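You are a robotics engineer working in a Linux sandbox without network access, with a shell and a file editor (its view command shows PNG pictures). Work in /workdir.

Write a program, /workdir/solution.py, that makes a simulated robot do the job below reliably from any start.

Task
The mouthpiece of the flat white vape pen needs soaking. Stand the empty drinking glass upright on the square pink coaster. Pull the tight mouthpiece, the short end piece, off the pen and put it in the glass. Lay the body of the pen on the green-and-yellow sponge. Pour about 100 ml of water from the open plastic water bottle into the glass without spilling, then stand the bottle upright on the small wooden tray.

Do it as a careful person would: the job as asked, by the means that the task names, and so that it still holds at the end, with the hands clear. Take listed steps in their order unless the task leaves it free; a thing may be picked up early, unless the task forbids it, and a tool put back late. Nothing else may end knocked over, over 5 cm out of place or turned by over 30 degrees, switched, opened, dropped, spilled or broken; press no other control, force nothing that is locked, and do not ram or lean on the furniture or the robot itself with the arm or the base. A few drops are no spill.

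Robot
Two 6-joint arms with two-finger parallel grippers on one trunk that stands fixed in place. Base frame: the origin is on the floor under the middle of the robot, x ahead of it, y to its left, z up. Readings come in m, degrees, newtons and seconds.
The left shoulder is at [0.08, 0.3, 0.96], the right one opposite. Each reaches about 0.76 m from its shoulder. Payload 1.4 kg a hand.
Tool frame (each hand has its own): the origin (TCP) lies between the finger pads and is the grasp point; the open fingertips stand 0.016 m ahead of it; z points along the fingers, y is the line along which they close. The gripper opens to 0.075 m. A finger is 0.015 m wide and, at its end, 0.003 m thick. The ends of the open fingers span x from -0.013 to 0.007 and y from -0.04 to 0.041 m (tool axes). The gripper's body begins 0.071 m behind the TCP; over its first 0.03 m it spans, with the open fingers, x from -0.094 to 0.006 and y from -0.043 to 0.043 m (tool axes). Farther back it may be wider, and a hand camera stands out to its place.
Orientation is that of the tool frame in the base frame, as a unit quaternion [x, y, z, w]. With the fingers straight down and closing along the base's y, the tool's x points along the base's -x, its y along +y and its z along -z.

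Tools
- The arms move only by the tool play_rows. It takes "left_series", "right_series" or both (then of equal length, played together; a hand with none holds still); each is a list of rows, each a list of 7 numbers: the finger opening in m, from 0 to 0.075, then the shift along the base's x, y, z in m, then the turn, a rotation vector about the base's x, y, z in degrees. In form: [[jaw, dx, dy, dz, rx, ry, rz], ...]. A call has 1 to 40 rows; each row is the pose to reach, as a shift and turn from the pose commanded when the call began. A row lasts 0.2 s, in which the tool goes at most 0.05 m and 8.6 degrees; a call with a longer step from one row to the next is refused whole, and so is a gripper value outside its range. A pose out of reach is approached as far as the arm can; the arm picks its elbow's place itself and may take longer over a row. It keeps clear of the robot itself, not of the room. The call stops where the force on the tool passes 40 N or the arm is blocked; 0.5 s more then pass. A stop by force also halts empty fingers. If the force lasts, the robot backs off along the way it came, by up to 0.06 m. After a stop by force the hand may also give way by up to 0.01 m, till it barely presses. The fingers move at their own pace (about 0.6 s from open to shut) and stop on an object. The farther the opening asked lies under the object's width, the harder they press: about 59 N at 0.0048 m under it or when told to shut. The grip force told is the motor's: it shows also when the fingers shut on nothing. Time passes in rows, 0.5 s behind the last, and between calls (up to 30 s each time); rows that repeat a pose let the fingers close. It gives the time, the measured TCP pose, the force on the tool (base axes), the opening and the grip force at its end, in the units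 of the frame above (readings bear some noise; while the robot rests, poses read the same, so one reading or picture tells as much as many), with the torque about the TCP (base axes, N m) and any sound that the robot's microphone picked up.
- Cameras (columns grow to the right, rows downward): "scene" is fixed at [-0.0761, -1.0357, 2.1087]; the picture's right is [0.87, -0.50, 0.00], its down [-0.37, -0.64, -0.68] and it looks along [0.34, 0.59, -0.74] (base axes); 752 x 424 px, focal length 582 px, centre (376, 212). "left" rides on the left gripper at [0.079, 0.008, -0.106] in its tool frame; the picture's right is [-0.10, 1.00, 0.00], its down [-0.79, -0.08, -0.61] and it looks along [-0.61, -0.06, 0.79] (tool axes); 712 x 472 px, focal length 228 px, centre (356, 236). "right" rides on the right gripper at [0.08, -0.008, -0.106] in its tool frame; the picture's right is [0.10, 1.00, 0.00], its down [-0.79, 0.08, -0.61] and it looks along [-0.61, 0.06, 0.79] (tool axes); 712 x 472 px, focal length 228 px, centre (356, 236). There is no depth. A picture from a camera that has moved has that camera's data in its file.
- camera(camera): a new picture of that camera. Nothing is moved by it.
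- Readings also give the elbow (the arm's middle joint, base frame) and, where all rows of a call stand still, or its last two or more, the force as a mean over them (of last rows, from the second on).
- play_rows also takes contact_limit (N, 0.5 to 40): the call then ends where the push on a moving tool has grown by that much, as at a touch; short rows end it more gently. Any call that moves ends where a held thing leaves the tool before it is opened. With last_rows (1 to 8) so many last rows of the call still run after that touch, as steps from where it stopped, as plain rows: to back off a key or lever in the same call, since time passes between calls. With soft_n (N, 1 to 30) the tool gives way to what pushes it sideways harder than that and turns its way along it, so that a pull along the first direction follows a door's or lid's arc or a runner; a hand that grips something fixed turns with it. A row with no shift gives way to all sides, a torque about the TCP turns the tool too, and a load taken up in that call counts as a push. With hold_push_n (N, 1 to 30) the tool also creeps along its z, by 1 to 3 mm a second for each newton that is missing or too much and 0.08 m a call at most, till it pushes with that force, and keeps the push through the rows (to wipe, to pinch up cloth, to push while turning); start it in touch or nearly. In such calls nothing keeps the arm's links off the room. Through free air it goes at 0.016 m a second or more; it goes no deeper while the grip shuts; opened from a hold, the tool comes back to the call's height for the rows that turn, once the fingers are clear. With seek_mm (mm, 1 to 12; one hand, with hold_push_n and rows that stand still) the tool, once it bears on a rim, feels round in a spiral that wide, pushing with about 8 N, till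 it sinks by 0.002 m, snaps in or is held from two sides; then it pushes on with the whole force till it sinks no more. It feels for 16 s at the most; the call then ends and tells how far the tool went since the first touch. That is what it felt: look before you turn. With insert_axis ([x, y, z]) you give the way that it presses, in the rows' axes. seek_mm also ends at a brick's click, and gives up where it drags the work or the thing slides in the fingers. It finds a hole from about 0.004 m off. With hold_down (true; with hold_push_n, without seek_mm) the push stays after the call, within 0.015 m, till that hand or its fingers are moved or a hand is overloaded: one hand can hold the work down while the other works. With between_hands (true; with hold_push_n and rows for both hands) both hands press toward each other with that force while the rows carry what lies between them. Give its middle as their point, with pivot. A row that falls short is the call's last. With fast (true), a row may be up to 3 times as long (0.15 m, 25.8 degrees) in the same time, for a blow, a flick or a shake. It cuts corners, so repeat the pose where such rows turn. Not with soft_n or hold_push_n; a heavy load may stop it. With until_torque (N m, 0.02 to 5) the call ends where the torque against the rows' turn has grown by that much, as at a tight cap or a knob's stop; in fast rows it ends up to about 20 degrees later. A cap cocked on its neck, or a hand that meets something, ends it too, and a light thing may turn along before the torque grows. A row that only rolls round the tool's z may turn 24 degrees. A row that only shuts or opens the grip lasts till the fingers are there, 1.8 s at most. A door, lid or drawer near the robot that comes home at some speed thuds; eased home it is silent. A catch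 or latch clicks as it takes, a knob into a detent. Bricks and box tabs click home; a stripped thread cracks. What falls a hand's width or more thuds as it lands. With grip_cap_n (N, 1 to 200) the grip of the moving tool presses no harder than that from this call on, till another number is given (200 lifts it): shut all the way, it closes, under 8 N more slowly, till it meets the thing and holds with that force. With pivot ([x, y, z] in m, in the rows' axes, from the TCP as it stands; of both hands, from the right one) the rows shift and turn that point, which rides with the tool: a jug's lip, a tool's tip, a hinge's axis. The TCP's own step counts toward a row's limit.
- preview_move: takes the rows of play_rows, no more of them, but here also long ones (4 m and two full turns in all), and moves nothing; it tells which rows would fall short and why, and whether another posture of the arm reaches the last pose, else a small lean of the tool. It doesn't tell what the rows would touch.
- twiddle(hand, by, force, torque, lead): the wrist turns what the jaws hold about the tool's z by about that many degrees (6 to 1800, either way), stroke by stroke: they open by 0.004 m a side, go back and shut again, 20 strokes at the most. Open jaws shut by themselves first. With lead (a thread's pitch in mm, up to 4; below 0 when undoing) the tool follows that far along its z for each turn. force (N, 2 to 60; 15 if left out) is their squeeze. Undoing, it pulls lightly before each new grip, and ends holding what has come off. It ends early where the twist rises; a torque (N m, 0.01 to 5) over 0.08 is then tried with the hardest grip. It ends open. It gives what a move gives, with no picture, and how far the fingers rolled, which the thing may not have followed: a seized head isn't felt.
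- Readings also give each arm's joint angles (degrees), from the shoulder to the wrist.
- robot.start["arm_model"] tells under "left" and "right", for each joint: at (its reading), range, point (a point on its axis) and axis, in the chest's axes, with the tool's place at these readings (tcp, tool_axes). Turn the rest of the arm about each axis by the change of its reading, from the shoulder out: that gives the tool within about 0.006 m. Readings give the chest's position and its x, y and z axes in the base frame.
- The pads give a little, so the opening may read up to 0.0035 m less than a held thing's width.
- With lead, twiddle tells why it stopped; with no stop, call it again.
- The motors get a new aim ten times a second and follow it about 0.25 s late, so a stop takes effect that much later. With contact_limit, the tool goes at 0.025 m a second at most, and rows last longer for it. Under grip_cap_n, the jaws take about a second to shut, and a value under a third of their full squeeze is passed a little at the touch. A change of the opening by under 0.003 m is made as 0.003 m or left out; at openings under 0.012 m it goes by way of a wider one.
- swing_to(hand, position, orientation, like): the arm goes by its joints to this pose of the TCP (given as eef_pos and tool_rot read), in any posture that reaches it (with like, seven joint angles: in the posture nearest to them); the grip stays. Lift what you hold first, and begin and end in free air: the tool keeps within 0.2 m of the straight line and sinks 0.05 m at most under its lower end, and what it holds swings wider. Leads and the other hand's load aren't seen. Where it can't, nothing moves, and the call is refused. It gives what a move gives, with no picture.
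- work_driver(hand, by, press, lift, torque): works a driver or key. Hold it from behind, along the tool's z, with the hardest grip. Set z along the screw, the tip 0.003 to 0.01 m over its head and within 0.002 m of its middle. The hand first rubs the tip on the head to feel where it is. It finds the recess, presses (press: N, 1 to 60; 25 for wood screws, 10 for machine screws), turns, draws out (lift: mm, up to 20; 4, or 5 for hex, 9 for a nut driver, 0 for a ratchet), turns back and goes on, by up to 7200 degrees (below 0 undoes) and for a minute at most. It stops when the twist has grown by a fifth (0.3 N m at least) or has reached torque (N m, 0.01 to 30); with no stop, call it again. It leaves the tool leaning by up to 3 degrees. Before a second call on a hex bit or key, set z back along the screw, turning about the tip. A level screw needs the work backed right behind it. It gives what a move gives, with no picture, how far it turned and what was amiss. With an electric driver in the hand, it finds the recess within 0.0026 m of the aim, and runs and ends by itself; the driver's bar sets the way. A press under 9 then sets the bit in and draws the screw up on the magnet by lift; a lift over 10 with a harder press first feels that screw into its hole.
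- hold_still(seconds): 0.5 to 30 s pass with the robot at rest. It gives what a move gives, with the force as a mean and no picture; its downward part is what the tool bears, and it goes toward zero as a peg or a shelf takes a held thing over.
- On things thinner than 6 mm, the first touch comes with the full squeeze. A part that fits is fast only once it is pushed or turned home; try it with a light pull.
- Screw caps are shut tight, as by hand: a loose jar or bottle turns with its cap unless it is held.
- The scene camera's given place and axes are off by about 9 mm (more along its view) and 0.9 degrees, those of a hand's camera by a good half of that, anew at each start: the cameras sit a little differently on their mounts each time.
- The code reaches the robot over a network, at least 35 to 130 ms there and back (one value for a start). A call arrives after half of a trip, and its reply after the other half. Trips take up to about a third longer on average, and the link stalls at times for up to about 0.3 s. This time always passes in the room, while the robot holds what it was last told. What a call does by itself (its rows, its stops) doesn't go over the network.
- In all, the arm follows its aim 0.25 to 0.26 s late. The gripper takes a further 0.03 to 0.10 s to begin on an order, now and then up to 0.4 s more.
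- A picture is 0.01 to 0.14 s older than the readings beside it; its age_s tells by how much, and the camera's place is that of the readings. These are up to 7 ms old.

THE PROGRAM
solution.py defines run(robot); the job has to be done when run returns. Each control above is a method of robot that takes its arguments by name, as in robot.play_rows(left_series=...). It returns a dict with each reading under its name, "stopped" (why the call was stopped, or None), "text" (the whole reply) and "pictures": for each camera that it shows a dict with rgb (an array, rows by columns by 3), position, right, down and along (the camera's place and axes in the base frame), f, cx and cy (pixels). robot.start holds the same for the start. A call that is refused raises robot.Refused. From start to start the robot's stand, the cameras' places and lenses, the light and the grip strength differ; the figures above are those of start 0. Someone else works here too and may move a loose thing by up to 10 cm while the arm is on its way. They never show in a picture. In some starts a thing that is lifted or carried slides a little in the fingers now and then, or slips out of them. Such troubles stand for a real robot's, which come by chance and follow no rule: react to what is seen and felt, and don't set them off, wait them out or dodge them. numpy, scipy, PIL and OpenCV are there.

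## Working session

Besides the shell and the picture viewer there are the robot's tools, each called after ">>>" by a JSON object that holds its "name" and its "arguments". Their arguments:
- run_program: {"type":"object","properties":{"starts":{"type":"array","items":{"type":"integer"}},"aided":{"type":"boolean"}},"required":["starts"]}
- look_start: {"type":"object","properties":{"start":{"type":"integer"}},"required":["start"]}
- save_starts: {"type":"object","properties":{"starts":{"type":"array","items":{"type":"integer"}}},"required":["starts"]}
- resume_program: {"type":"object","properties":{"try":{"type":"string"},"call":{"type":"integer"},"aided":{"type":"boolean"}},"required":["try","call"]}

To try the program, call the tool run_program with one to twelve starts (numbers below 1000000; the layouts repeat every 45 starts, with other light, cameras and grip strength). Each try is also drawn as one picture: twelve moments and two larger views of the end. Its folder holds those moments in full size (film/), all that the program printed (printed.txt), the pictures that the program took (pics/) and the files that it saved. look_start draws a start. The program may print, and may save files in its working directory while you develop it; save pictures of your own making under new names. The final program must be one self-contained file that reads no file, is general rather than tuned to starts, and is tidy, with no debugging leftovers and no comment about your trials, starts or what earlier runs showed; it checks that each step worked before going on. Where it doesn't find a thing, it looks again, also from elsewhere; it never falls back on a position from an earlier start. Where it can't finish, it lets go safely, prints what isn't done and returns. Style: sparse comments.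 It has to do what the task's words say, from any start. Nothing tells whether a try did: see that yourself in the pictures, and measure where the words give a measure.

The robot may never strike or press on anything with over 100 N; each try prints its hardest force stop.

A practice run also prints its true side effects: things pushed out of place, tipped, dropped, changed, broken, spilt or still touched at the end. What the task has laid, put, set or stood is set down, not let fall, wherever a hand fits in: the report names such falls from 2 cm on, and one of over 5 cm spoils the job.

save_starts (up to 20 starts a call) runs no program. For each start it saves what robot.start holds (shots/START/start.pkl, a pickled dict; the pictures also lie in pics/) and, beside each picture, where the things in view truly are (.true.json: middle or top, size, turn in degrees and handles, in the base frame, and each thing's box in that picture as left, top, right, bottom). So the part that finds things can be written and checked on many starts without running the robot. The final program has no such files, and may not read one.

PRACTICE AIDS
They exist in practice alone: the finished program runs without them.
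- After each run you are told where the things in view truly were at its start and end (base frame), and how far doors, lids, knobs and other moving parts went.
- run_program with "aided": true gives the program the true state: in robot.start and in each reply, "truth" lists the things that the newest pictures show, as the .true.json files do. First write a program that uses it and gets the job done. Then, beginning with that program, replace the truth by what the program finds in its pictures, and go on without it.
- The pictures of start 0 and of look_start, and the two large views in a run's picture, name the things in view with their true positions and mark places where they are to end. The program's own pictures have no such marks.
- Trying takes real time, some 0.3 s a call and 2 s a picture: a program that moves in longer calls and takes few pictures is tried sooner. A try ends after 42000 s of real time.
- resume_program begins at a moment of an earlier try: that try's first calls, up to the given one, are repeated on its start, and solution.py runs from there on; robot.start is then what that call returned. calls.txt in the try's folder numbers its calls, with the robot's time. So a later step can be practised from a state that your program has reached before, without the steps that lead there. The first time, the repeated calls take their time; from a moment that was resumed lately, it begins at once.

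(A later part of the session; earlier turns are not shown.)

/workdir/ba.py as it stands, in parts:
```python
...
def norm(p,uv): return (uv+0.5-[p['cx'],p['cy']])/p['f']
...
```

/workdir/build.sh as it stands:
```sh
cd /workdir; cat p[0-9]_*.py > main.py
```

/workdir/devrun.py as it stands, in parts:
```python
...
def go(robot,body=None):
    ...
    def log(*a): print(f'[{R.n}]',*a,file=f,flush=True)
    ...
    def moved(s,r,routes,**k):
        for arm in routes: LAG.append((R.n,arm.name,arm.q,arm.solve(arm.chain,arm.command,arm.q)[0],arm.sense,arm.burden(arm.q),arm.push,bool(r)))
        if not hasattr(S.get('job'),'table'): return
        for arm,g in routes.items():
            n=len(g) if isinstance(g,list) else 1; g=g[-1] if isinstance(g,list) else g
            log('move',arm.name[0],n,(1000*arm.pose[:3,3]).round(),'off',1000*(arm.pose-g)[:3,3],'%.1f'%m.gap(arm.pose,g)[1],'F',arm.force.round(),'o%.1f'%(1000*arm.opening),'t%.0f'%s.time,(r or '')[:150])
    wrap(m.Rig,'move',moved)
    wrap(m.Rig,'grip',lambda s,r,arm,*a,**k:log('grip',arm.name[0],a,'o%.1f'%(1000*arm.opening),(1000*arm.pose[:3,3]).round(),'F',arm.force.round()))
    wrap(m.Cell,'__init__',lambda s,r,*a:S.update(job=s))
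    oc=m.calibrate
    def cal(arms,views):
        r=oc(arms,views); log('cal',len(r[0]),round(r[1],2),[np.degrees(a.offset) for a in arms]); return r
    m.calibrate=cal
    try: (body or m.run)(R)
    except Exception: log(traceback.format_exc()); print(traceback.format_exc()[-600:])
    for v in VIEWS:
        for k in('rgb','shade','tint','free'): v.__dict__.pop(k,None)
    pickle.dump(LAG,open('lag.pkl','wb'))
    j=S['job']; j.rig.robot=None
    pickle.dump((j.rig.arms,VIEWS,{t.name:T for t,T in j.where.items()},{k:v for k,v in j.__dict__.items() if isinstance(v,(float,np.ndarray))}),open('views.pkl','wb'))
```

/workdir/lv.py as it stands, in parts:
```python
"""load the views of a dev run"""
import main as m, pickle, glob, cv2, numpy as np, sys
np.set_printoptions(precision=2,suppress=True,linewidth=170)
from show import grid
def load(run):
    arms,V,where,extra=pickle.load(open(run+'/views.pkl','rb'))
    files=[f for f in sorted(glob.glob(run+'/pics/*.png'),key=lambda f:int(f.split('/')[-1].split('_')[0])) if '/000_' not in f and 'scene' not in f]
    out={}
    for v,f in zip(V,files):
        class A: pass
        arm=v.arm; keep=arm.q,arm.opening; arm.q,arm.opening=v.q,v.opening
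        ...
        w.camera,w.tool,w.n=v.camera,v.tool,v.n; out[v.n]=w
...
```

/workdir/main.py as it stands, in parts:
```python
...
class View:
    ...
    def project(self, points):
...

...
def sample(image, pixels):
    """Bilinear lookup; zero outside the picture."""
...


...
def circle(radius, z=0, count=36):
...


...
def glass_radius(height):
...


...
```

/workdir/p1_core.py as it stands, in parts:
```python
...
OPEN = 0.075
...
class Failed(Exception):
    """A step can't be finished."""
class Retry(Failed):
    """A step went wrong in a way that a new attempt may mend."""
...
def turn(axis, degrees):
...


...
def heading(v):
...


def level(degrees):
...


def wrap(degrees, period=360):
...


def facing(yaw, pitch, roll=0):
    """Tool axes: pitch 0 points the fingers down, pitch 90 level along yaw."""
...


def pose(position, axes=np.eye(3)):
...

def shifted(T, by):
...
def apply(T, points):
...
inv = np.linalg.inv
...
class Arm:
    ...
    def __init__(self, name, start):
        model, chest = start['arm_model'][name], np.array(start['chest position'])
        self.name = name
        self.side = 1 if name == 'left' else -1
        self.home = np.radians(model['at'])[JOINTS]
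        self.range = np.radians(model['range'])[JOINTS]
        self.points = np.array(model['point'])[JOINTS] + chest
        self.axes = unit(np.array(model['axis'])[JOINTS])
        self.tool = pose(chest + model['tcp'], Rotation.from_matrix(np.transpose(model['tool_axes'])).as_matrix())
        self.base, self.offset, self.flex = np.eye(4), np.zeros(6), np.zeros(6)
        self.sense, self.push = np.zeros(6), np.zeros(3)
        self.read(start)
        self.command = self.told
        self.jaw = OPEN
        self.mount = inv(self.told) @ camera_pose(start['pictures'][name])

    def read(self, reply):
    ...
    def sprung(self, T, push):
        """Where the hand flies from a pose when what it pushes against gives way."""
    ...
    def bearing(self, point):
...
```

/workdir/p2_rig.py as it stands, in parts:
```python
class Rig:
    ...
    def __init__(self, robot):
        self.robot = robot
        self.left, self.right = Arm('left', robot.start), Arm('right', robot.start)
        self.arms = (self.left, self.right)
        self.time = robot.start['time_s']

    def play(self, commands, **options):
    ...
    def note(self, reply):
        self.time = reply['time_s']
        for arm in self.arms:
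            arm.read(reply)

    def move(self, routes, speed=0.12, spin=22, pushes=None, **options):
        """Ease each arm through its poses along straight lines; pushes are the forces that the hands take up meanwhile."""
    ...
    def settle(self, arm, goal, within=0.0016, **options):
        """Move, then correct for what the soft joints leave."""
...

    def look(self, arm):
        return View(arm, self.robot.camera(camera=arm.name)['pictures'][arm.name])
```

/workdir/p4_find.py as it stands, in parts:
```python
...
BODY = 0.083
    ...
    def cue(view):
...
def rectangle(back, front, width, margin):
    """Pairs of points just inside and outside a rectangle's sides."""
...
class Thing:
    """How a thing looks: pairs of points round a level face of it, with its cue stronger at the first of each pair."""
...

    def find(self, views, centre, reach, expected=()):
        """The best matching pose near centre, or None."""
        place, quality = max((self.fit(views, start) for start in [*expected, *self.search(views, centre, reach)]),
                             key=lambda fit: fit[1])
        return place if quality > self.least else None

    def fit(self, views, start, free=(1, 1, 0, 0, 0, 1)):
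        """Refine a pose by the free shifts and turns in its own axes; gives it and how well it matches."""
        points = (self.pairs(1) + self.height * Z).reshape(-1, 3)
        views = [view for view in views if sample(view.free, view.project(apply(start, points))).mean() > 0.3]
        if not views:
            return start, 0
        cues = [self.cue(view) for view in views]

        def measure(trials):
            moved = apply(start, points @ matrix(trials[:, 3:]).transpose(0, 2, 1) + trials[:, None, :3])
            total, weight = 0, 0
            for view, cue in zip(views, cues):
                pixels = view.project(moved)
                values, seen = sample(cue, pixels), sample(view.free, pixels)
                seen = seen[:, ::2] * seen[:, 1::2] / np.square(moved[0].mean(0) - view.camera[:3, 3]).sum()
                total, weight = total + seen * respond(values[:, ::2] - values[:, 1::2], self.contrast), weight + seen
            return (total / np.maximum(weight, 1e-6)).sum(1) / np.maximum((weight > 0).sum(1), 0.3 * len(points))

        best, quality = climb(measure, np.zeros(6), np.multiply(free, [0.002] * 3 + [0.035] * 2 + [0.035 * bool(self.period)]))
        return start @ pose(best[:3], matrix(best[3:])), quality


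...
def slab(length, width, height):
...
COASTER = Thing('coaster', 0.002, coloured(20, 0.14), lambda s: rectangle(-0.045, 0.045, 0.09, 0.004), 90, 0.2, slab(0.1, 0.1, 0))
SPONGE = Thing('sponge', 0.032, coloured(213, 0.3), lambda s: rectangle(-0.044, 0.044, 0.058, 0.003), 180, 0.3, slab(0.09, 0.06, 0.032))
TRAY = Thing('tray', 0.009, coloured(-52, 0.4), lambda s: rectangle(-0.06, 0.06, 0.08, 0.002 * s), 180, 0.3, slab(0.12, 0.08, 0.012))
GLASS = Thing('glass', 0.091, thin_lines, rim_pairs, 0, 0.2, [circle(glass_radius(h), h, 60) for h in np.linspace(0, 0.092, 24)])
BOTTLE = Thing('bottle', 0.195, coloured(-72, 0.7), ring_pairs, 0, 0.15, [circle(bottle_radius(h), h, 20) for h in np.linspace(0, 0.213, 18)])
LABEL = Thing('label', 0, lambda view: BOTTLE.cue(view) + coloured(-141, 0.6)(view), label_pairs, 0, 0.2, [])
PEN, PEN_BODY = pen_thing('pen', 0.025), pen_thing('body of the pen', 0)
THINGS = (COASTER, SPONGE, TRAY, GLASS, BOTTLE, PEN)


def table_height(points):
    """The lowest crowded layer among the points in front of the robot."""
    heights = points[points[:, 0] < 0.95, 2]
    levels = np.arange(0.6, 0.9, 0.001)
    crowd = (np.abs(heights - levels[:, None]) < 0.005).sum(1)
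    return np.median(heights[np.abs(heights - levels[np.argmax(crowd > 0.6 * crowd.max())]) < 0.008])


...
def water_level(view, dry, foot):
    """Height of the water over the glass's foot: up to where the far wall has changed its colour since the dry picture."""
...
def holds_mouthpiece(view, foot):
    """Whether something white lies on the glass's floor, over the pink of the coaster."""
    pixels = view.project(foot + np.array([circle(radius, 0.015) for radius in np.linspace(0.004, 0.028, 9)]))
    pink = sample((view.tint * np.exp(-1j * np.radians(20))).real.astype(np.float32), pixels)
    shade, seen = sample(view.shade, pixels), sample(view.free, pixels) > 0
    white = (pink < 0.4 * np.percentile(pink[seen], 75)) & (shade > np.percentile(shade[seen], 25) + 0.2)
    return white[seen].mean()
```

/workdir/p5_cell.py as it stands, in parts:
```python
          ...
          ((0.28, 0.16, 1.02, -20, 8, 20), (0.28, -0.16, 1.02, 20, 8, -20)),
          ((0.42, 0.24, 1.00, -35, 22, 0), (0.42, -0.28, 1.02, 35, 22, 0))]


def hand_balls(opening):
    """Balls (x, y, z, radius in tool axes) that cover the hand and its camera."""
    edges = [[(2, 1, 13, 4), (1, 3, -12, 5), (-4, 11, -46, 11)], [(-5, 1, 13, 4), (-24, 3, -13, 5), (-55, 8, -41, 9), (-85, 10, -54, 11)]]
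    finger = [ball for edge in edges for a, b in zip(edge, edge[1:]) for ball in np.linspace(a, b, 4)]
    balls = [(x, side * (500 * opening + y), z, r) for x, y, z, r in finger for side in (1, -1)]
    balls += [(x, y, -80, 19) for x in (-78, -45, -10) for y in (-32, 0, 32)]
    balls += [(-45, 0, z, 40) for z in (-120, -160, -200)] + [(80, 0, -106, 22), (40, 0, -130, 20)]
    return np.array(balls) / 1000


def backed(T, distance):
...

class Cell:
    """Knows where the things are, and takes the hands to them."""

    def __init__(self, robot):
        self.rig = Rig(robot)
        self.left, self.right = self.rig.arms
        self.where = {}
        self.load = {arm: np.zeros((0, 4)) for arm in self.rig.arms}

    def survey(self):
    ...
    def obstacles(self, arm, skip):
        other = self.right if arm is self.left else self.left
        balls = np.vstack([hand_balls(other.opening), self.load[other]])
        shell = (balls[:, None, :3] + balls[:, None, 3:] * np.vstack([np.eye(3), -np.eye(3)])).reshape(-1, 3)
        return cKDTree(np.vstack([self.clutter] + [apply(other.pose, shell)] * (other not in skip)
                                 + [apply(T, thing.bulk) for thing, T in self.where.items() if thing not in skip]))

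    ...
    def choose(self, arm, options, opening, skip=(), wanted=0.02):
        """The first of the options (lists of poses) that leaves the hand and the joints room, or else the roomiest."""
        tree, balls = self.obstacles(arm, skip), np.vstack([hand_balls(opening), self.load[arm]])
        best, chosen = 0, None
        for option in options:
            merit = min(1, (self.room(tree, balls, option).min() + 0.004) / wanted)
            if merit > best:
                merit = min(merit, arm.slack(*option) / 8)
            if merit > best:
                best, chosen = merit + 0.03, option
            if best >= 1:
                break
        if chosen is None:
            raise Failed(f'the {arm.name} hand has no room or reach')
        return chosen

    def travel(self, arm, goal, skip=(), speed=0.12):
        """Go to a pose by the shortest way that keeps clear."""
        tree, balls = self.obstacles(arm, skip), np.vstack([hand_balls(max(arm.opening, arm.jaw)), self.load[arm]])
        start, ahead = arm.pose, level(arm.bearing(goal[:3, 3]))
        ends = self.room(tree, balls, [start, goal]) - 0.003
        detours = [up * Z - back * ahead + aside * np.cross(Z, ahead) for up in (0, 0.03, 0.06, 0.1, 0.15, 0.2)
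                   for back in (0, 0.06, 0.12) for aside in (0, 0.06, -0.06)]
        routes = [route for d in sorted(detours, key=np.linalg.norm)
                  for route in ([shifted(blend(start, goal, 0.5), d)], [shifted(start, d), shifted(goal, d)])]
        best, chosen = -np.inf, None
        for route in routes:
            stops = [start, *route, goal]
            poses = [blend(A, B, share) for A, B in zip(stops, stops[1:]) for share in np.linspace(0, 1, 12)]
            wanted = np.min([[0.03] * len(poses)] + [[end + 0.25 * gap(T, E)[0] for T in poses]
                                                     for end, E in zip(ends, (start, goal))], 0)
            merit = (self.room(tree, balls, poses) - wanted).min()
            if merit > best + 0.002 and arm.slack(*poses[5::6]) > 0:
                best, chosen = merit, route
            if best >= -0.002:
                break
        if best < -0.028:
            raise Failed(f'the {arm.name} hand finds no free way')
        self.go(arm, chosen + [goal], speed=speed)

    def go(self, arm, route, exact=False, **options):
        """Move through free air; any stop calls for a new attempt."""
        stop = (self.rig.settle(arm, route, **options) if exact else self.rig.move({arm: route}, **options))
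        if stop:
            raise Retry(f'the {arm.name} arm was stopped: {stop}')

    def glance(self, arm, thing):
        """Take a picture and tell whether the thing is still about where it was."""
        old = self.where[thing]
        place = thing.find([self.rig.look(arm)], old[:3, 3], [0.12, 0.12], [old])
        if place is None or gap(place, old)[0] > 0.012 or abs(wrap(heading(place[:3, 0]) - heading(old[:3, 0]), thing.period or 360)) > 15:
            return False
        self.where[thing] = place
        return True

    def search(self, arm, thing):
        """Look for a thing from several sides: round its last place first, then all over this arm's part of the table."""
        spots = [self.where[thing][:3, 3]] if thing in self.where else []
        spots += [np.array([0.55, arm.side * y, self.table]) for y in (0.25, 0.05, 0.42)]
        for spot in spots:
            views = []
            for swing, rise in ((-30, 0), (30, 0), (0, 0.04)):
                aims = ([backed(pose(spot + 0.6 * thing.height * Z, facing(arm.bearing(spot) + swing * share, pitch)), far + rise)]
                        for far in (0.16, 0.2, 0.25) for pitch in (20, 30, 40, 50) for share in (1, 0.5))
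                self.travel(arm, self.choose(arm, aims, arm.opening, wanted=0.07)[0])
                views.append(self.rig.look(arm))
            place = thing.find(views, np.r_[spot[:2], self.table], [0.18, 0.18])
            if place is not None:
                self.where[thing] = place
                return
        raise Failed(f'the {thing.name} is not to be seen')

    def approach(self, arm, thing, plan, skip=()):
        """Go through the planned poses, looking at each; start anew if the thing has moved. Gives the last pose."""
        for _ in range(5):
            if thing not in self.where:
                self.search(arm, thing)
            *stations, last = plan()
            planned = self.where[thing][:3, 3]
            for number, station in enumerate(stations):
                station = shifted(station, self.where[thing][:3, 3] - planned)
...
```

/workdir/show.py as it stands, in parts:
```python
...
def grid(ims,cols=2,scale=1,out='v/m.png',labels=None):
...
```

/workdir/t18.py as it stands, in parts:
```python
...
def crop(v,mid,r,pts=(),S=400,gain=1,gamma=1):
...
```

```bash
cd /workdir && cat > t28.py <<'EOF'
from lv import *
from t18 import crop
import re
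ims=[];im2=[]
for run in ('015_start0','015_start1','015_start4','015_start12'):
    arms,V,where,extra=load('runs/'+run); log=open(f'runs/{run}/log.txt').read(); G=np.r_[where['glass'][:2,3],extra['table']+.004]
    n=[int(n) for n in re.findall(r'\[(\d+)\] find glass 1',log)][-1]; v=V[n]
    ims.append(crop(v,v.project(G+[0,0,.04]),75,[G+m.circle(.028,.015)],S=340))
    st=re.findall(r'\[(\d+)\] still (\S+)',log)
    if st:
        v=V[int(st[-1][0])]; h=float(st[-1][1])/1000; F=where['glass'][:3,3]; print(F)
        im2.append(crop(v,v.project(G+[0,0,.05]),55,[F+m.circle(m.glass_radius(h)-.002,h),F+m.circle(.0385,.091)],S=340))
grid(ims+im2,cols=4)
EOF
python t28.py
```

```text
[ 0.66 -0.15  0.75]
[ 0.65 -0.1   0.75]
[ 0.65 -0.15  0.75]
```

View /workdir/v/m.png

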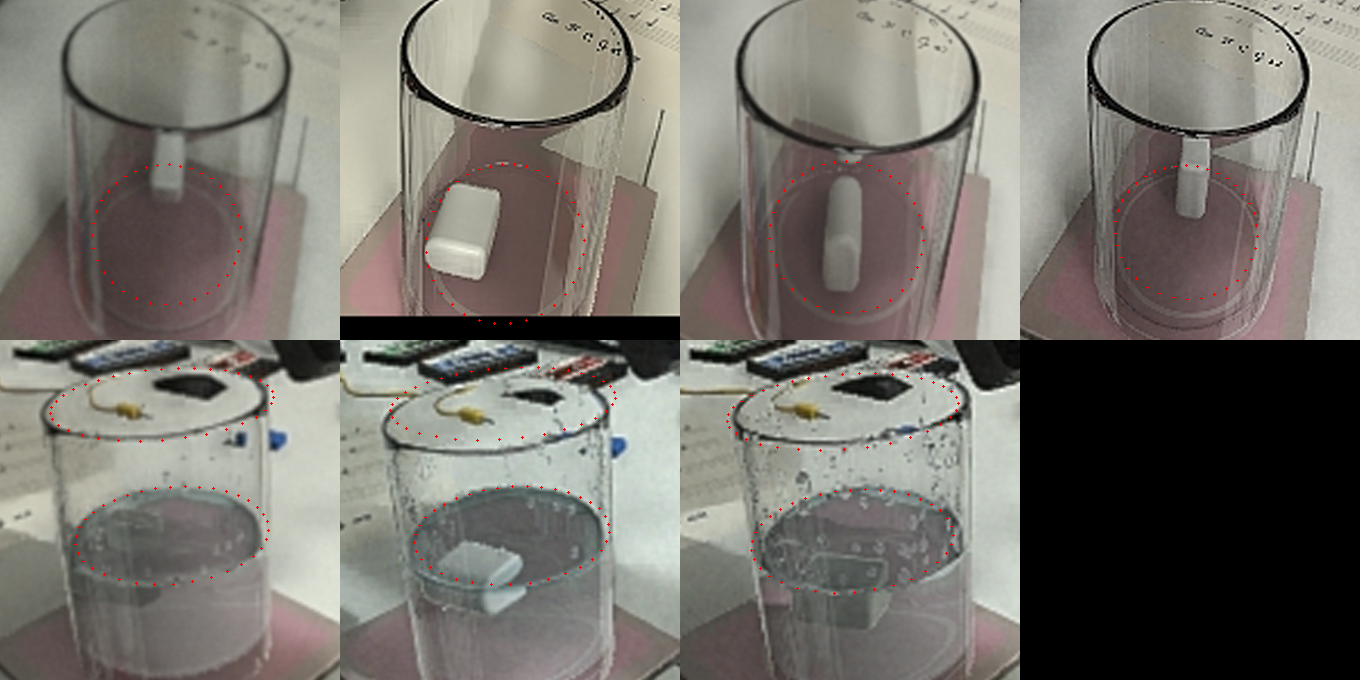

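```bash
cd /workdir && python - <<'EOF'
s=open('p1_core.py').read()
s=s.replace("        self.jaw = OPEN\n","        self.jaw, self.load = OPEN, None\n")
open('p1_core.py','w').write(s)

s=open('p2_rig.py').read()
s=s.replace("        self.time = robot.start['time_s']\n","        self.heard = ''\n")
s=s.replace("        self.time = reply['time_s']\n","        self.heard += ' '.join(line for line in reply['text'].splitlines() if line.startswith('heard'))\n")
s=s.replace("    def look(self, arm):","    def wait(self, seconds):\n        self.note(self.robot.hold_still(seconds=seconds))\n\n    def look(self, arm):")
open('p2_rig.py','w').write(s)

s=open('p4_find.py').read()
a=s.index("    def find(self"); b=s.index("    def fit(self")
s=s[:a]+'''    def find(self, views, centre, reach, expected=None):
        """The best matching pose near centre, or None; the expected pose gets the benefit of the doubt."""
        place, quality = max((self.fit(views, start) for start in self.search(views, centre, reach)), key=lambda fit: fit[1])
        if expected is not None:
            near = self.fit(views, expected)
            place, quality = near if near[1] > 0.88 * quality else (place, quality)
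        return place if quality > self.least else None

'''+s[b:]
s=s.replace("circle(radius, 0.015) for radius in np.linspace(0.004, 0.028, 9)","circle(radius, 0.021) for radius in np.linspace(0.004, 0.027, 9)")
s=s.replace("def table_height",'''def seen_along(view, place):
    """A round thing's place, turned so that its x points away from the camera."""
    return pose(place[:3, 3], turn(Z, heading(place[:3, 3] - view.camera[:3, 3])))


def table_height''')
s+='''

def lies_on_sponge(view, body, sponge):
    """Whether the pen's body hides the sponge's green where it should lie."""
    green = SPONGE.cue(view)
    covered = sample(green, view.project(apply(body, slab(0.05, 0.012, 0.012)[:, :, 0] - BODY / 2 * X)))
    around = sample(green, view.project(apply(sponge, slab(0.08, 0.05, SPONGE.height)[:, :, 0])))
    return covered.mean() / np.percentile(around, 80)
'''
open('p4_find.py','w').write(s)

s=open('p5_cell.py').read()
s=s.replace("class Cell:",'''class Load:
    """What a hand holds: its pose in the tool's axes, balls that cover it, and a tool pose that would set it down."""

    def __init__(self, thing, hold, balls, width, refuge):
        self.thing, self.hold, self.width, self.refuge = thing, hold, width, refuge
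        self.balls = np.c_[apply(hold, balls[:, :3]), balls[:, 3]]


def cover(arm, opening):
    return np.vstack([hand_balls(opening), arm.load.balls]) if arm.load else hand_balls(opening)


class Cell:''')
s=s.replace("        self.load = {arm: np.zeros((0, 4)) for arm in self.rig.arms}\n","""
    def other(self, arm):
        return self.right if arm is self.left else self.left
""")
s=s.replace('''        other = self.right if arm is self.left else self.left
        balls = np.vstack([hand_balls(other.opening), self.load[other]])
''','''        other = self.other(arm)
        balls = cover(other, other.opening)
''')
s=s.replace("np.vstack([hand_balls(opening), self.load[arm]])","cover(arm, opening)")
s=s.replace("np.vstack([hand_balls(max(arm.opening, arm.jaw)), self.load[arm]])","cover(arm, max(arm.opening, arm.jaw))")
s=s[:s.index("    def go(self, arm")]+'''    def go(self, arm, route, exact=False, **options):
        """Move through free air; a stop or a lost load calls for a new attempt."""
        stop = self.rig.settle(arm, route, **options) if exact else self.rig.move({arm: route}, **options)
        if stop or self.lost(arm):
            raise Retry(f'the {arm.name} arm was stopped: {stop or "its load is gone"}')

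    def look(self, arm):
        """A picture; where it is bright, there is no black clutter near by."""
        view = self.rig.look(arm)
        if not arm.load:
            bright = cv2.erode(np.uint8(view.shade > -0.9) & view.free, np.ones((7, 7), np.uint8))
            columns, rows = np.clip(view.project(self.clutter), 0, np.array(bright.shape[::-1]) - 1).astype(int).T
            far = np.linalg.norm(self.clutter - view.camera[:3, 3], axis=1) > 0.25
            self.clutter = self.clutter[far | (bright[rows, columns] == 0)]
        return view

    def glance(self, arm, thing):
        """Look at a thing, and note its place unless it is far from the last one; gives how far it is from that."""
        old, view = self.where[thing], self.look(arm)
        place = thing.find([view], old[:3, 3], [0.12, 0.12], old)
        if place is None:
            return np.inf
        if thing in (GLASS, BOTTLE):
            closer, quality = (LABEL if thing is BOTTLE else GLASS).fit([view], seen_along(view, place), (1, 1, 1, 0, 0, 0))
            place = closer if quality > 0.25 else place
        turned = wrap(heading(place[:3, 0]) - heading(old[:3, 0]), thing.period) if thing.period else 0
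        shift = max(np.linalg.norm((place - old)[:2, 3]), 0.001 * abs(turned))
        if shift < ASTRAY:
            self.where[thing] = place
        return shift

    def search(self, arm, thing):
        """Look for a thing from several sides: round its last place first, then all over this arm's part of the table."""
        if arm.load and not self.other(arm).load:
            self.search(self.other(arm), thing)
            return self.park(self.other(arm))
        spots = [self.where[thing][:3, 3]] if thing in self.where else []
        spots += [np.array([0.55, arm.side * y, self.table]) for y in (0.25, 0.05, 0.42)]
        for spot in spots:
            views = []
            for swing, rise in ((-30, 0), (30, 0), (0, 0.04)):
                aims = ([backed(pose(spot + 0.6 * thing.height * Z, facing(arm.bearing(spot) + swing * share, pitch)), far + rise)]
                        for far in (0.16, 0.2, 0.25, 0.32) for pitch in (20, 30, 40, 50) for share in (1, 0.5))
                self.travel(arm, self.choose(arm, aims, arm.opening, wanted=0.07)[0])
                views.append(self.look(arm))
            place = thing.find(views, spot, [0.18, 0.18])
            if place is not None:
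                self.where[thing] = place
                return None
        raise Failed(f'the {thing.name} is not to be seen')

    def approach(self, arm, thing, plan, skip=(), speed=0.12):
        """Go through the planned poses, looking at each; start anew if the thing has moved. Gives the last pose."""
        for attempt in range(6):
            if thing not in self.where:
                self.search(arm, thing)
            try:
                *stations, last = plan()
            except Failed:
                if attempt > 1:
                    raise
                self.search(arm, thing)
                continue
            planned = self.where[thing][:3, 3]
            for number, station in enumerate(stations):
                station = shifted(station, self.where[thing][:3, 3] - planned)
                if number:
                    self.go(arm, station, speed=0.08)
                else:
                    self.travel(arm, station, skip, speed)
                shift = self.glance(arm, thing)
                if shift >= ASTRAY:
                    self.search(arm, thing)
                if shift > 0.014:
                    break
            else:
                return shifted(last, self.where[thing][:3, 3] - planned)
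        raise Failed(f'the {thing.name} does not stay in sight')

    def lower(self, arm, goal):
        """Go down to about a pose, until something bears the hand or its load."""
        self.go(arm, shifted(goal, 0.008 * Z), exact=True, speed=0.06)
        for depth in (0.002, 0.006, 0.01, 0.014):
            self.go(arm, shifted(goal, -depth * Z), speed=0.02)
            if arm.pose[2, 3] > goal[2, 3] - depth + 0.0035:
                break

    def take(self, arm, load, force=200):
        """Shut the fingers, and check by their opening that they hold the thing."""
        jaw = arm.jaw
        self.rig.grip(arm, 0, force)
        if not 0.6 * load.width < arm.opening < load.width + 0.005:
            self.rig.grip(arm, jaw)
            self.rig.move({arm: backed(arm.pose, 0.08)}, speed=0.06)
            raise Retry(f'the fingers missed the {load.thing.name}')
        arm.load = load
        self.where.pop(load.thing, None)

    def lost(self, arm):
        return arm.load is not None and arm.opening < 0.5 * arm.load.width

    def release(self, arm, jaw, height):
        """Let go of a load that now rests at this height."""
        if arm.push.any():
            self.rig.move({arm: arm.pose}, pushes={arm: np.zeros(3)})
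        place = arm.pose @ arm.load.hold
        self.where[arm.load.thing] = pose(np.r_[place[:2, 3], height], turn(Z, heading(place[:3, 0])))
        self.rig.grip(arm, jaw)
        arm.load = None

    def park(self, arm):
        self.travel(arm, pose([0.33, 0.26 * arm.side, self.table + 0.27], facing(0, 18)))
'''
s=s.replace("def hand_balls","ASTRAY = 0.03\n\n\ndef hand_balls").replace("35, 22, 0))]\n\n\nASTRAY","35, 22, 0))]\nASTRAY")
open('p5_cell.py','w').write(s)
s=open('p4_find.py').read()
s=s.replace("THINGS = (","MOUTHPIECE = Thing('mouthpiece', 0.009, PEN.cue, lambda s: rectangle(0, 0.025, 0.021, 0.002 * s), 180, 0.7, [], 0.08)\nTHINGS = (")
open('p4_find.py','w').write(s)
s=open('devrun.py').read().replace("'t%.0f'%s.time,","")
s=s.replace("    oc=m.calibrate","""    wrap(m.Cell,'glance',lambda s,r,arm,t:log('glance',t.name,'%.0f'%(1000*r),(1000*s.where[t][:3,3]).round()))
    wrap(m.Job,'recover',lambda s,r,*a:log('RECOVER',*a))
    for name in('water_level','holds_mouthpiece','lies_on_sponge'):
        def w(old,name):
            def new(*a): r=old(*a); log(name,round(float(r),4)); return r
            return new
        setattr(m,name,w(getattr(m,name),name))
    oc=m.calibrate""")
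s=s.replace("print(traceback.format_exc()[-600:])","print(traceback.format_exc()[-200:])")
open('devrun.py','w').write(s)
EOF
cat > p6_job.py <<'EOF'


# ---------------------------------------------------------------- the job

SWINGS = (0, 15, -15, 30, -30, 45, -45, 60, -60)
MAT = 0.004  # height of the coaster's top and of the tray's floor
LIP = 0.21
FILL = 0.0415  # 100 ml stand this high over the glass's foot
# The right hand's pose on the mouthpiece, in the pen's axes: end on, closing on the flat faces.
END_ON = pose([0.028, 0, 0.006], np.transpose([-Y, Z, -X]))


def round_balls(heights, radius):
    return np.c_[np.outer(heights, Z), radius(np.array(heights))]


def flat_balls(back, front):
    return np.linspace([back + 0.01, 0, 0.008, 0.011], [front - 0.01, 0, 0.008, 0.011], 6)


def spun(T, point, degrees):
    """A pose turned about the upright through a point."""
    return pose(point, turn(Z, degrees)) @ pose(-point) @ T


class Job(Cell):

    def __init__(self, robot):
        super().__init__(robot)
        self.pulled = False
        self.dry = None
        self.tilt = 40

    # ------------------------------------------------------------ glass and bottle

    def pick_glass(self):
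        """Pinch the rim at its side."""
        arm = self.right

        def grasps():
            rim, coaster = self.where[GLASS][:3, 3] + 0.092 * Z, self.where[COASTER][:3, 3] + 0.092 * Z
            for pitch, swing, side in itertools.product((30, 36, 42, 48, 54), SWINGS[:5], (1, -1)):
                grip = pose([-0.005, side * 0.038, -0.012], turn(X, -4 * side) @ facing(0, pitch))
                there = pose(coaster + 0.04 * Z, turn(Z, arm.bearing(coaster))) @ grip
                grasp = pose(rim, turn(Z, arm.bearing(rim) + swing)) @ grip
                yield [there, backed(grasp, 0.13), shifted(backed(grasp, 0.03), 0.025 * Z), grasp]

        if COASTER not in self.where:
            self.search(arm, COASTER)
        self.rig.grip(arm, 0.04)
        self.go(arm, self.approach(arm, GLASS, lambda: self.choose(arm, grasps(), 0.04, [GLASS])[1:]), exact=True, speed=0.06)
        self.take(arm, Load(GLASS, inv(arm.pose) @ self.where[GLASS], round_balls([0.035, 0.055], glass_radius), 0.005, arm.pose), 30)
        self.go(arm, [arm.pose, shifted(arm.pose, 0.025 * Z)], speed=0.06, pushes={arm: 2.5 * Z})

    def pick_bottle(self):
        """Grip it gently round its middle."""
        arm = self.right

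        def grasps():
            foot = self.where[BOTTLE][:3, 3]
            for pitch, swing in itertools.product((72, 66, 60), SWINGS):
                grasp = pose(foot, turn(Z, arm.bearing(foot) + swing)) @ pose([0.006, 0, 0.092], facing(0, pitch))
                yield [backed(grasp, 0.15), backed(grasp, 0.08), grasp]

        self.rig.grip(arm, OPEN)
        grasp = self.approach(arm, BOTTLE, lambda: self.choose(arm, grasps(), OPEN, [BOTTLE]))
        self.go(arm, backed(grasp, 0.06), exact=True, speed=0.05)
        self.go(arm, grasp, speed=0.05)
        hold = inv(arm.pose) @ pose(self.where[BOTTLE][:3, 3], turn(Z, heading(arm.pose[:3, 2])))
        hold[1, 3] = 0
        self.take(arm, Load(BOTTLE, hold, round_balls(np.r_[0.03:0.2:0.015], bottle_radius), 0.06, arm.pose), 20)
        self.go(arm, [arm.pose, shifted(arm.pose, 0.025 * Z)], speed=0.05, pushes={arm: 3.3 * Z})

    def stand(self, base, jaw, leave, within):
        """Stand the round thing in the right hand in the middle of its base, and see that it is there."""
        arm, thing = self.right, self.right.load.thing

        def places():
            middle = self.where[base][:3, 3] + MAT * Z
            upright = pose(middle) @ inv(arm.load.hold)
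            for swing in SWINGS:
                goal = spun(upright, middle, arm.bearing(middle) + swing - heading(np.cross(upright[:3, 1], Z)))
                yield [shifted(goal, 0.022 * Z), goal]

        self.lower(arm, self.approach(arm, base, lambda: self.choose(arm, places(), arm.opening, [base]), [base], 0.06))
        self.release(arm, jaw, self.table + MAT)
        self.go(arm, leave(arm.pose), speed=0.05)
        if self.glance(arm, thing) >= ASTRAY:
            self.search(arm, thing)
        if np.linalg.norm((self.where[thing] - self.where[base])[:2, 3]) > within:
            raise Retry(f'the {thing.name} stands off the {base.name}')

    def glass_on_coaster(self):
        if not self.right.load:
            self.pick_glass()
        self.stand(COASTER, 0.03, lambda T: [shifted(backed(T, 0.03), 0.025 * Z), backed(T, 0.13)], 0.022)

    def bottle_on_tray(self):
        if not self.right.load:
            self.pick_bottle()
        self.stand(TRAY, OPEN, lambda T: backed(T, 0.1), 0.025)

    # ------------------------------------------------------------ pen

    def pick_pen(self, thing):
        """Grip the body by its narrow sides, the fingers leaning toward the mouthpiece's end."""
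        arm = self.left

        def grasps():
            for pitch, back in itertools.product((38, 30, 20, 8), (0.04, 0.032, 0.05)):
                grasp = self.where[thing] @ pose([-back, 0, 0.017], facing(0, pitch))
                yield [backed(grasp, 0.13), backed(grasp, 0.06), grasp]

        self.rig.grip(arm, 0.04)
        self.lower(arm, self.approach(arm, thing, lambda: self.choose(arm, grasps(), 0.04, [thing])))
        seen = inv(arm.pose) @ self.where[thing]
        hold = pose(seen[:3, 3] * [1, 0, 1], turn(Y, np.degrees(np.arctan2(-seen[2, 0], seen[0, 0]))))
        self.take(arm, Load(thing, hold, flat_balls(-BODY, 0.025 * (thing is PEN)), 0.022, arm.pose))
        self.go(arm, shifted(arm.pose, 0.035 * Z), speed=0.06)

    def pull_mouthpiece(self):
        left, right = self.rig.arms
        pen = left.load

        def meetings():
            for height, y in itertools.product((0.19, 0.23, 0.27), (0, 0.05)):
                place = pose([0.46, y, self.table + height], turn(Z, -110) @ turn(Y, -15) @ turn(X, 35))
                yield [left.sprung(place @ inv(pen.hold), -force * place[:3, 0]) for force in (0, 15, 30, 40)]

        holding = self.choose(left, meetings(), left.opening, [right], wanted=0.03)[0]
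        self.rig.grip(right, 0.04)
        self.travel(right, backed(holding @ pen.hold @ END_ON, 0.12))
        self.travel(left, holding)
        self.go(right, backed(left.pose @ pen.hold @ END_ON, 0.04), speed=0.08)
        self.look(right)
        self.go(right, left.pose @ pen.hold @ END_ON, exact=True, speed=0.06)
        self.look(left)
        sponge = self.where[SPONGE][:3, 3] if SPONGE in self.where else pen.refuge[:3, 3]
        refuge = pose(sponge + 0.055 * Z, facing(right.bearing(sponge), 35))
        self.take(right, Load(MOUTHPIECE, inv(END_ON), np.array([(0.006, y, 0.006, 0.008) for y in (-0.005, 0.005)]), 0.012, refuge))
        axis, held = (left.pose @ pen.hold)[:3, 0], {left: left.pose, right: right.pose}
        self.rig.heard = ''
        for force in range(3, 52, 3):
            stop = self.rig.move(held, pushes={left: -force * axis, right: force * axis})
            apart = (right.pose - held[right] - left.pose + held[left])[:3, 3] @ axis > 0.015
            if stop or apart:
                break
        log('pull', force, self.rig.heard)
        if stop or apart:
            left.push = right.push = np.zeros(3)
        self.pulled = 'pop' in self.rig.heard or (apart and not self.lost(left) and not self.lost(right))
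        if not self.pulled:
            self.rig.move({arm: arm.pose for arm in held}, pushes={arm: np.zeros(3) for arm in held})
            right.load = None
            self.rig.grip(right, 0.04)
            self.go(right, backed(right.pose, 0.1))
            raise Retry('the mouthpiece did not come off')
        left.load = Load(PEN_BODY, pen.hold, flat_balls(-BODY, 0), pen.width, pen.refuge)
        self.go(right, backed(right.pose, 0.03))

    def mouthpiece_in_glass(self):
        arm = self.right

        def dips():
            foot = self.where[GLASS][:3, 3]
            ahead = arm.bearing(foot)
            for height, pitch, out in itertools.product(np.r_[0.04:0.08:0.003], range(20, 48, 4), np.r_[-0.006:0.022:0.002]):
                dip = pose(foot + out * level(ahead) + height * Z, facing(ahead, pitch))
                yield [backed(shifted(dip, 0.06 * Z), 0.09), shifted(dip, 0.075 * Z), dip]

        if not self.pulled:
            if not self.left.load:
                self.pick_pen(PEN)
            self.pull_mouthpiece()
        if not arm.load:
            raise Failed('the mouthpiece is lost')
        if self.left.load:
            self.travel(self.left, shifted(self.left.load.refuge, 0.035 * Z))
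        dip = self.approach(arm, GLASS, lambda: self.choose(arm, dips(), 0.018, wanted=0.011))
        self.go(arm, shifted(dip, 0.025 * Z), exact=True, speed=0.05)
        self.go(arm, dip, exact=True, speed=0.03)
        self.release(arm, 0.018, self.table + MAT)
        self.go(arm, [shifted(dip, 0.07 * Z), backed(shifted(dip, 0.07 * Z), 0.05)], speed=0.05)
        self.glance(arm, GLASS)
        if holds_mouthpiece(self.look(arm), self.where[GLASS][:3, 3]) < 0.03:
            raise Retry('the mouthpiece is not seen in the glass')
        self.park(arm)

    def body_on_sponge(self):
        arm = self.left

        def rests():
            sponge = self.where[SPONGE]
            ahead = arm.bearing(sponge[:3, 3])
            for swing in sorted(SWINGS, key=lambda swing: abs(wrap(ahead + swing - heading(sponge[:3, 0]), 180))):
                rest = pose(sponge[:3, 3] + SPONGE.height * Z, turn(Z, ahead + swing)) @ pose(BODY / 2 * X) @ inv(arm.load.hold)
                yield [backed(shifted(rest, 0.03 * Z), 0.08), shifted(rest, 0.03 * Z), rest]

        if not arm.load:
            self.pick_pen(PEN_BODY)
        self.lower(arm, self.approach(arm, SPONGE, lambda: self.choose(arm, rests(), 0.032, [SPONGE])))
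        self.release(arm, 0.032, self.table + SPONGE.height)
        self.go(arm, [shifted(arm.pose, 0.03 * Z), backed(shifted(arm.pose, 0.03 * Z), 0.08)], speed=0.06)
        if lies_on_sponge(self.look(arm), self.where[PEN_BODY], self.where[SPONGE]) > 0.6:
            self.where[PEN_BODY][2, 3] = self.table
            raise Retry("the pen's body is not seen on the sponge")

    # ------------------------------------------------------------ pouring

    def tipped(self, yaw, aside, tilt):
        """The right hand's pose with the bottle tilted toward the glass, its lip just clear of the rim."""
        toward = level(yaw + aside)
        back = np.interp(tilt, [0, 30, 45, 60], [0.1, 0.042, 0.02, 0.016])
        up = np.interp(tilt, [0, 30, 45, 60, 75, 90], [0.231, 0.218, 0.191, 0.156, 0.133, 0.124])
        lip = self.where[GLASS][:3, 3] - back * toward + up * Z
        return pose(lip, turn(np.cross(Z, toward), tilt) @ turn(Z, yaw)) @ pose(-LIP * Z) @ inv(self.right.load.hold)

    def watch_glass(self):
        arm, middle = self.left, self.where[GLASS][:3, 3] + 0.04 * Z
        aims = ([backed(pose(middle, facing(arm.bearing(middle) + swing, pitch)), far)]
                for far in (0.15, 0.18, 0.22) for pitch in (45, 38, 30) for swing in (0, -15, 15, -30))
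        self.travel(arm, self.choose(arm, aims, arm.opening, wanted=0.03)[0])

    def water_in_glass(self):
        arm = self.right
        if self.dry is None:
            self.watch_glass()
        if not arm.load:
            self.pick_bottle()
        ahead = arm.bearing(self.where[GLASS][:3, 3])
        ways = [(ahead + swing, aside) for aside in (55, 45, 65) for swing in (-15, 0, -30, 15, -45, 30)]
        options = [[self.tipped(*way, tilt) for tilt in range(0, 106, 15)] for way in ways]
        arc = self.choose(arm, options, arm.opening, wanted=0.012)
        way = next(way for way, option in zip(ways, options) if option is arc)
        self.travel(arm, arc[0], speed=0.06)
        try:
            self.go(arm, arc[1:3] + [self.tipped(*way, 40)], speed=0.06)
            self.fill(way)
        finally:
            lean = np.degrees(np.arccos((arm.pose @ arm.load.hold)[2, 2]))
            if not self.lost(arm):
                self.rig.move({arm: arc[int(lean) // 15::-1]}, speed=0.06)

    def fill(self, way):
        """Tilt by small steps while the left camera follows the level; pause to read it calm, and top up if need be."""
        arm = self.right
        self.dry = self.dry or self.look(self.left)
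        glass, quality = GLASS.fit([self.dry], seen_along(self.dry, self.where[GLASS]), (0, 1, 1, 0, 0, 0))
        log('rim', quality, 1000 * (glass - self.where[GLASS])[:3, 3], way[0] - arm.bearing(glass[:3, 3]), way[1])
        if quality < 0.12:
            raise Failed('the glass is not under the bottle')
        for _ in range(4):
            water, rise = water_level(self.look(self.left), self.dry, glass[:3, 3]), 0
            if water > FILL - 0.0025:
                return
            while water + 0.7 * rise < FILL:
                if self.tilt > 110:
                    raise Failed('the bottle gives too little water')
                if rise < 0.0015:
                    self.tilt += 1 if water > 0.006 else np.interp(self.tilt, [45, 75], [5, 2])
                self.go(arm, self.tipped(*way, self.tilt))
                rise = max(water_level(self.look(self.left), self.dry, glass[:3, 3]) - water, 0)
                water += rise
                log('tilt', round(self.tilt, 1))
            self.go(arm, self.tipped(*way, self.tilt - 12), spin=40)
            self.rig.wait(1.5)
            self.tilt -= 1
        raise Failed('the level in the glass stays too low')

    # ------------------------------------------------------------ troubles

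    def recover(self, trouble):
        """Forget a load that has slipped out, and lift the hand off it."""
        for arm in self.rig.arms:
            if self.lost(arm):
                arm.push = np.zeros(3)
                thing = arm.load.thing
                self.release(arm, min(arm.load.width + 0.015, OPEN), self.table)
                self.rig.move({arm: [shifted(arm.pose, 0.03 * Z), backed(shifted(arm.pose, 0.03 * Z), 0.08)]}, speed=0.05)
                self.search(arm, thing)

    def attempt(self, step):
        for _ in range(4):
            try:
                return step()
            except Retry as trouble:
                self.recover(trouble)
        return step()

    def withdraw(self):
        """Set down whatever is still held, and take the hands away."""
        for arm in self.rig.arms[::-1]:
            if arm.load and not self.lost(arm):
                refuge = arm.load.refuge
                self.travel(arm, shifted(refuge, 0.025 * Z), speed=0.06)
                self.lower(arm, refuge)
                self.release(arm, min(arm.load.width + 0.02, OPEN), self.table)
                self.go(arm, backed(arm.pose, 0.1), speed=0.05)
            self.park(arm)


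def run(robot):
    job = Job(robot)
    steps = [('looking over the table', job.survey),
             ('standing the glass on the coaster', job.glass_on_coaster),
             ('putting the mouthpiece in the glass', job.mouthpiece_in_glass),
             ("laying the pen's body on the sponge", job.body_on_sponge),
             ('pouring the water', job.water_in_glass),
             ('standing the bottle on the tray', job.bottle_on_tray)]
    try:
        while steps:
            job.attempt(steps[0][1])
            steps.pop(0)
    except (Failed, robot.Refused) as trouble:
        print(f'Not done: {", ".join(name for name, _ in steps)} ({trouble})')
    try:
        job.withdraw()
    except (Failed, robot.Refused) as trouble:
        print(f'Not done: taking the hands clear ({trouble})')
EOF
sh build.sh; python -c "import main"; cat > rep.py <<'EOF'
"""short report of dev runs"""
import sys,re,glob
for run in sorted(glob.glob(f'runs/{sys.argv[1]}_*')):
    L=open(run+'/log.txt').read(); g=lambda p:re.findall(p,L)
    print(run[5:],'cal',g(r'cal (\d+ \S+)'),'big glances',[x for x in g(r'\[(\d+)\] glance (.*?) (\d+|inf) ') if float(x[2])>9],
      'REC',[(a,b[-95:-45] if len(b)>95 else b) for a,b in g(r'\[(\d+)\] RECOVER (.*)')],'pull',g(r'pull (\d+)'),'white',g(r'holds_mouthpiece (\S+)'),'sponge',g(r'lies_on_sponge (\S+)'),
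      'rim',g(r'rim (\d\.\d\d)\S* (\[.*\])'),'lev',[round(1000*float(x)) for x in g(r'water_level (\S+)') if float(x)>.0045],'tilt',g(r'tilt (\S+)')[-1:],open(run+'/printed.txt').read()[-150:].strip())
EOF
```

```text
(no output)
```

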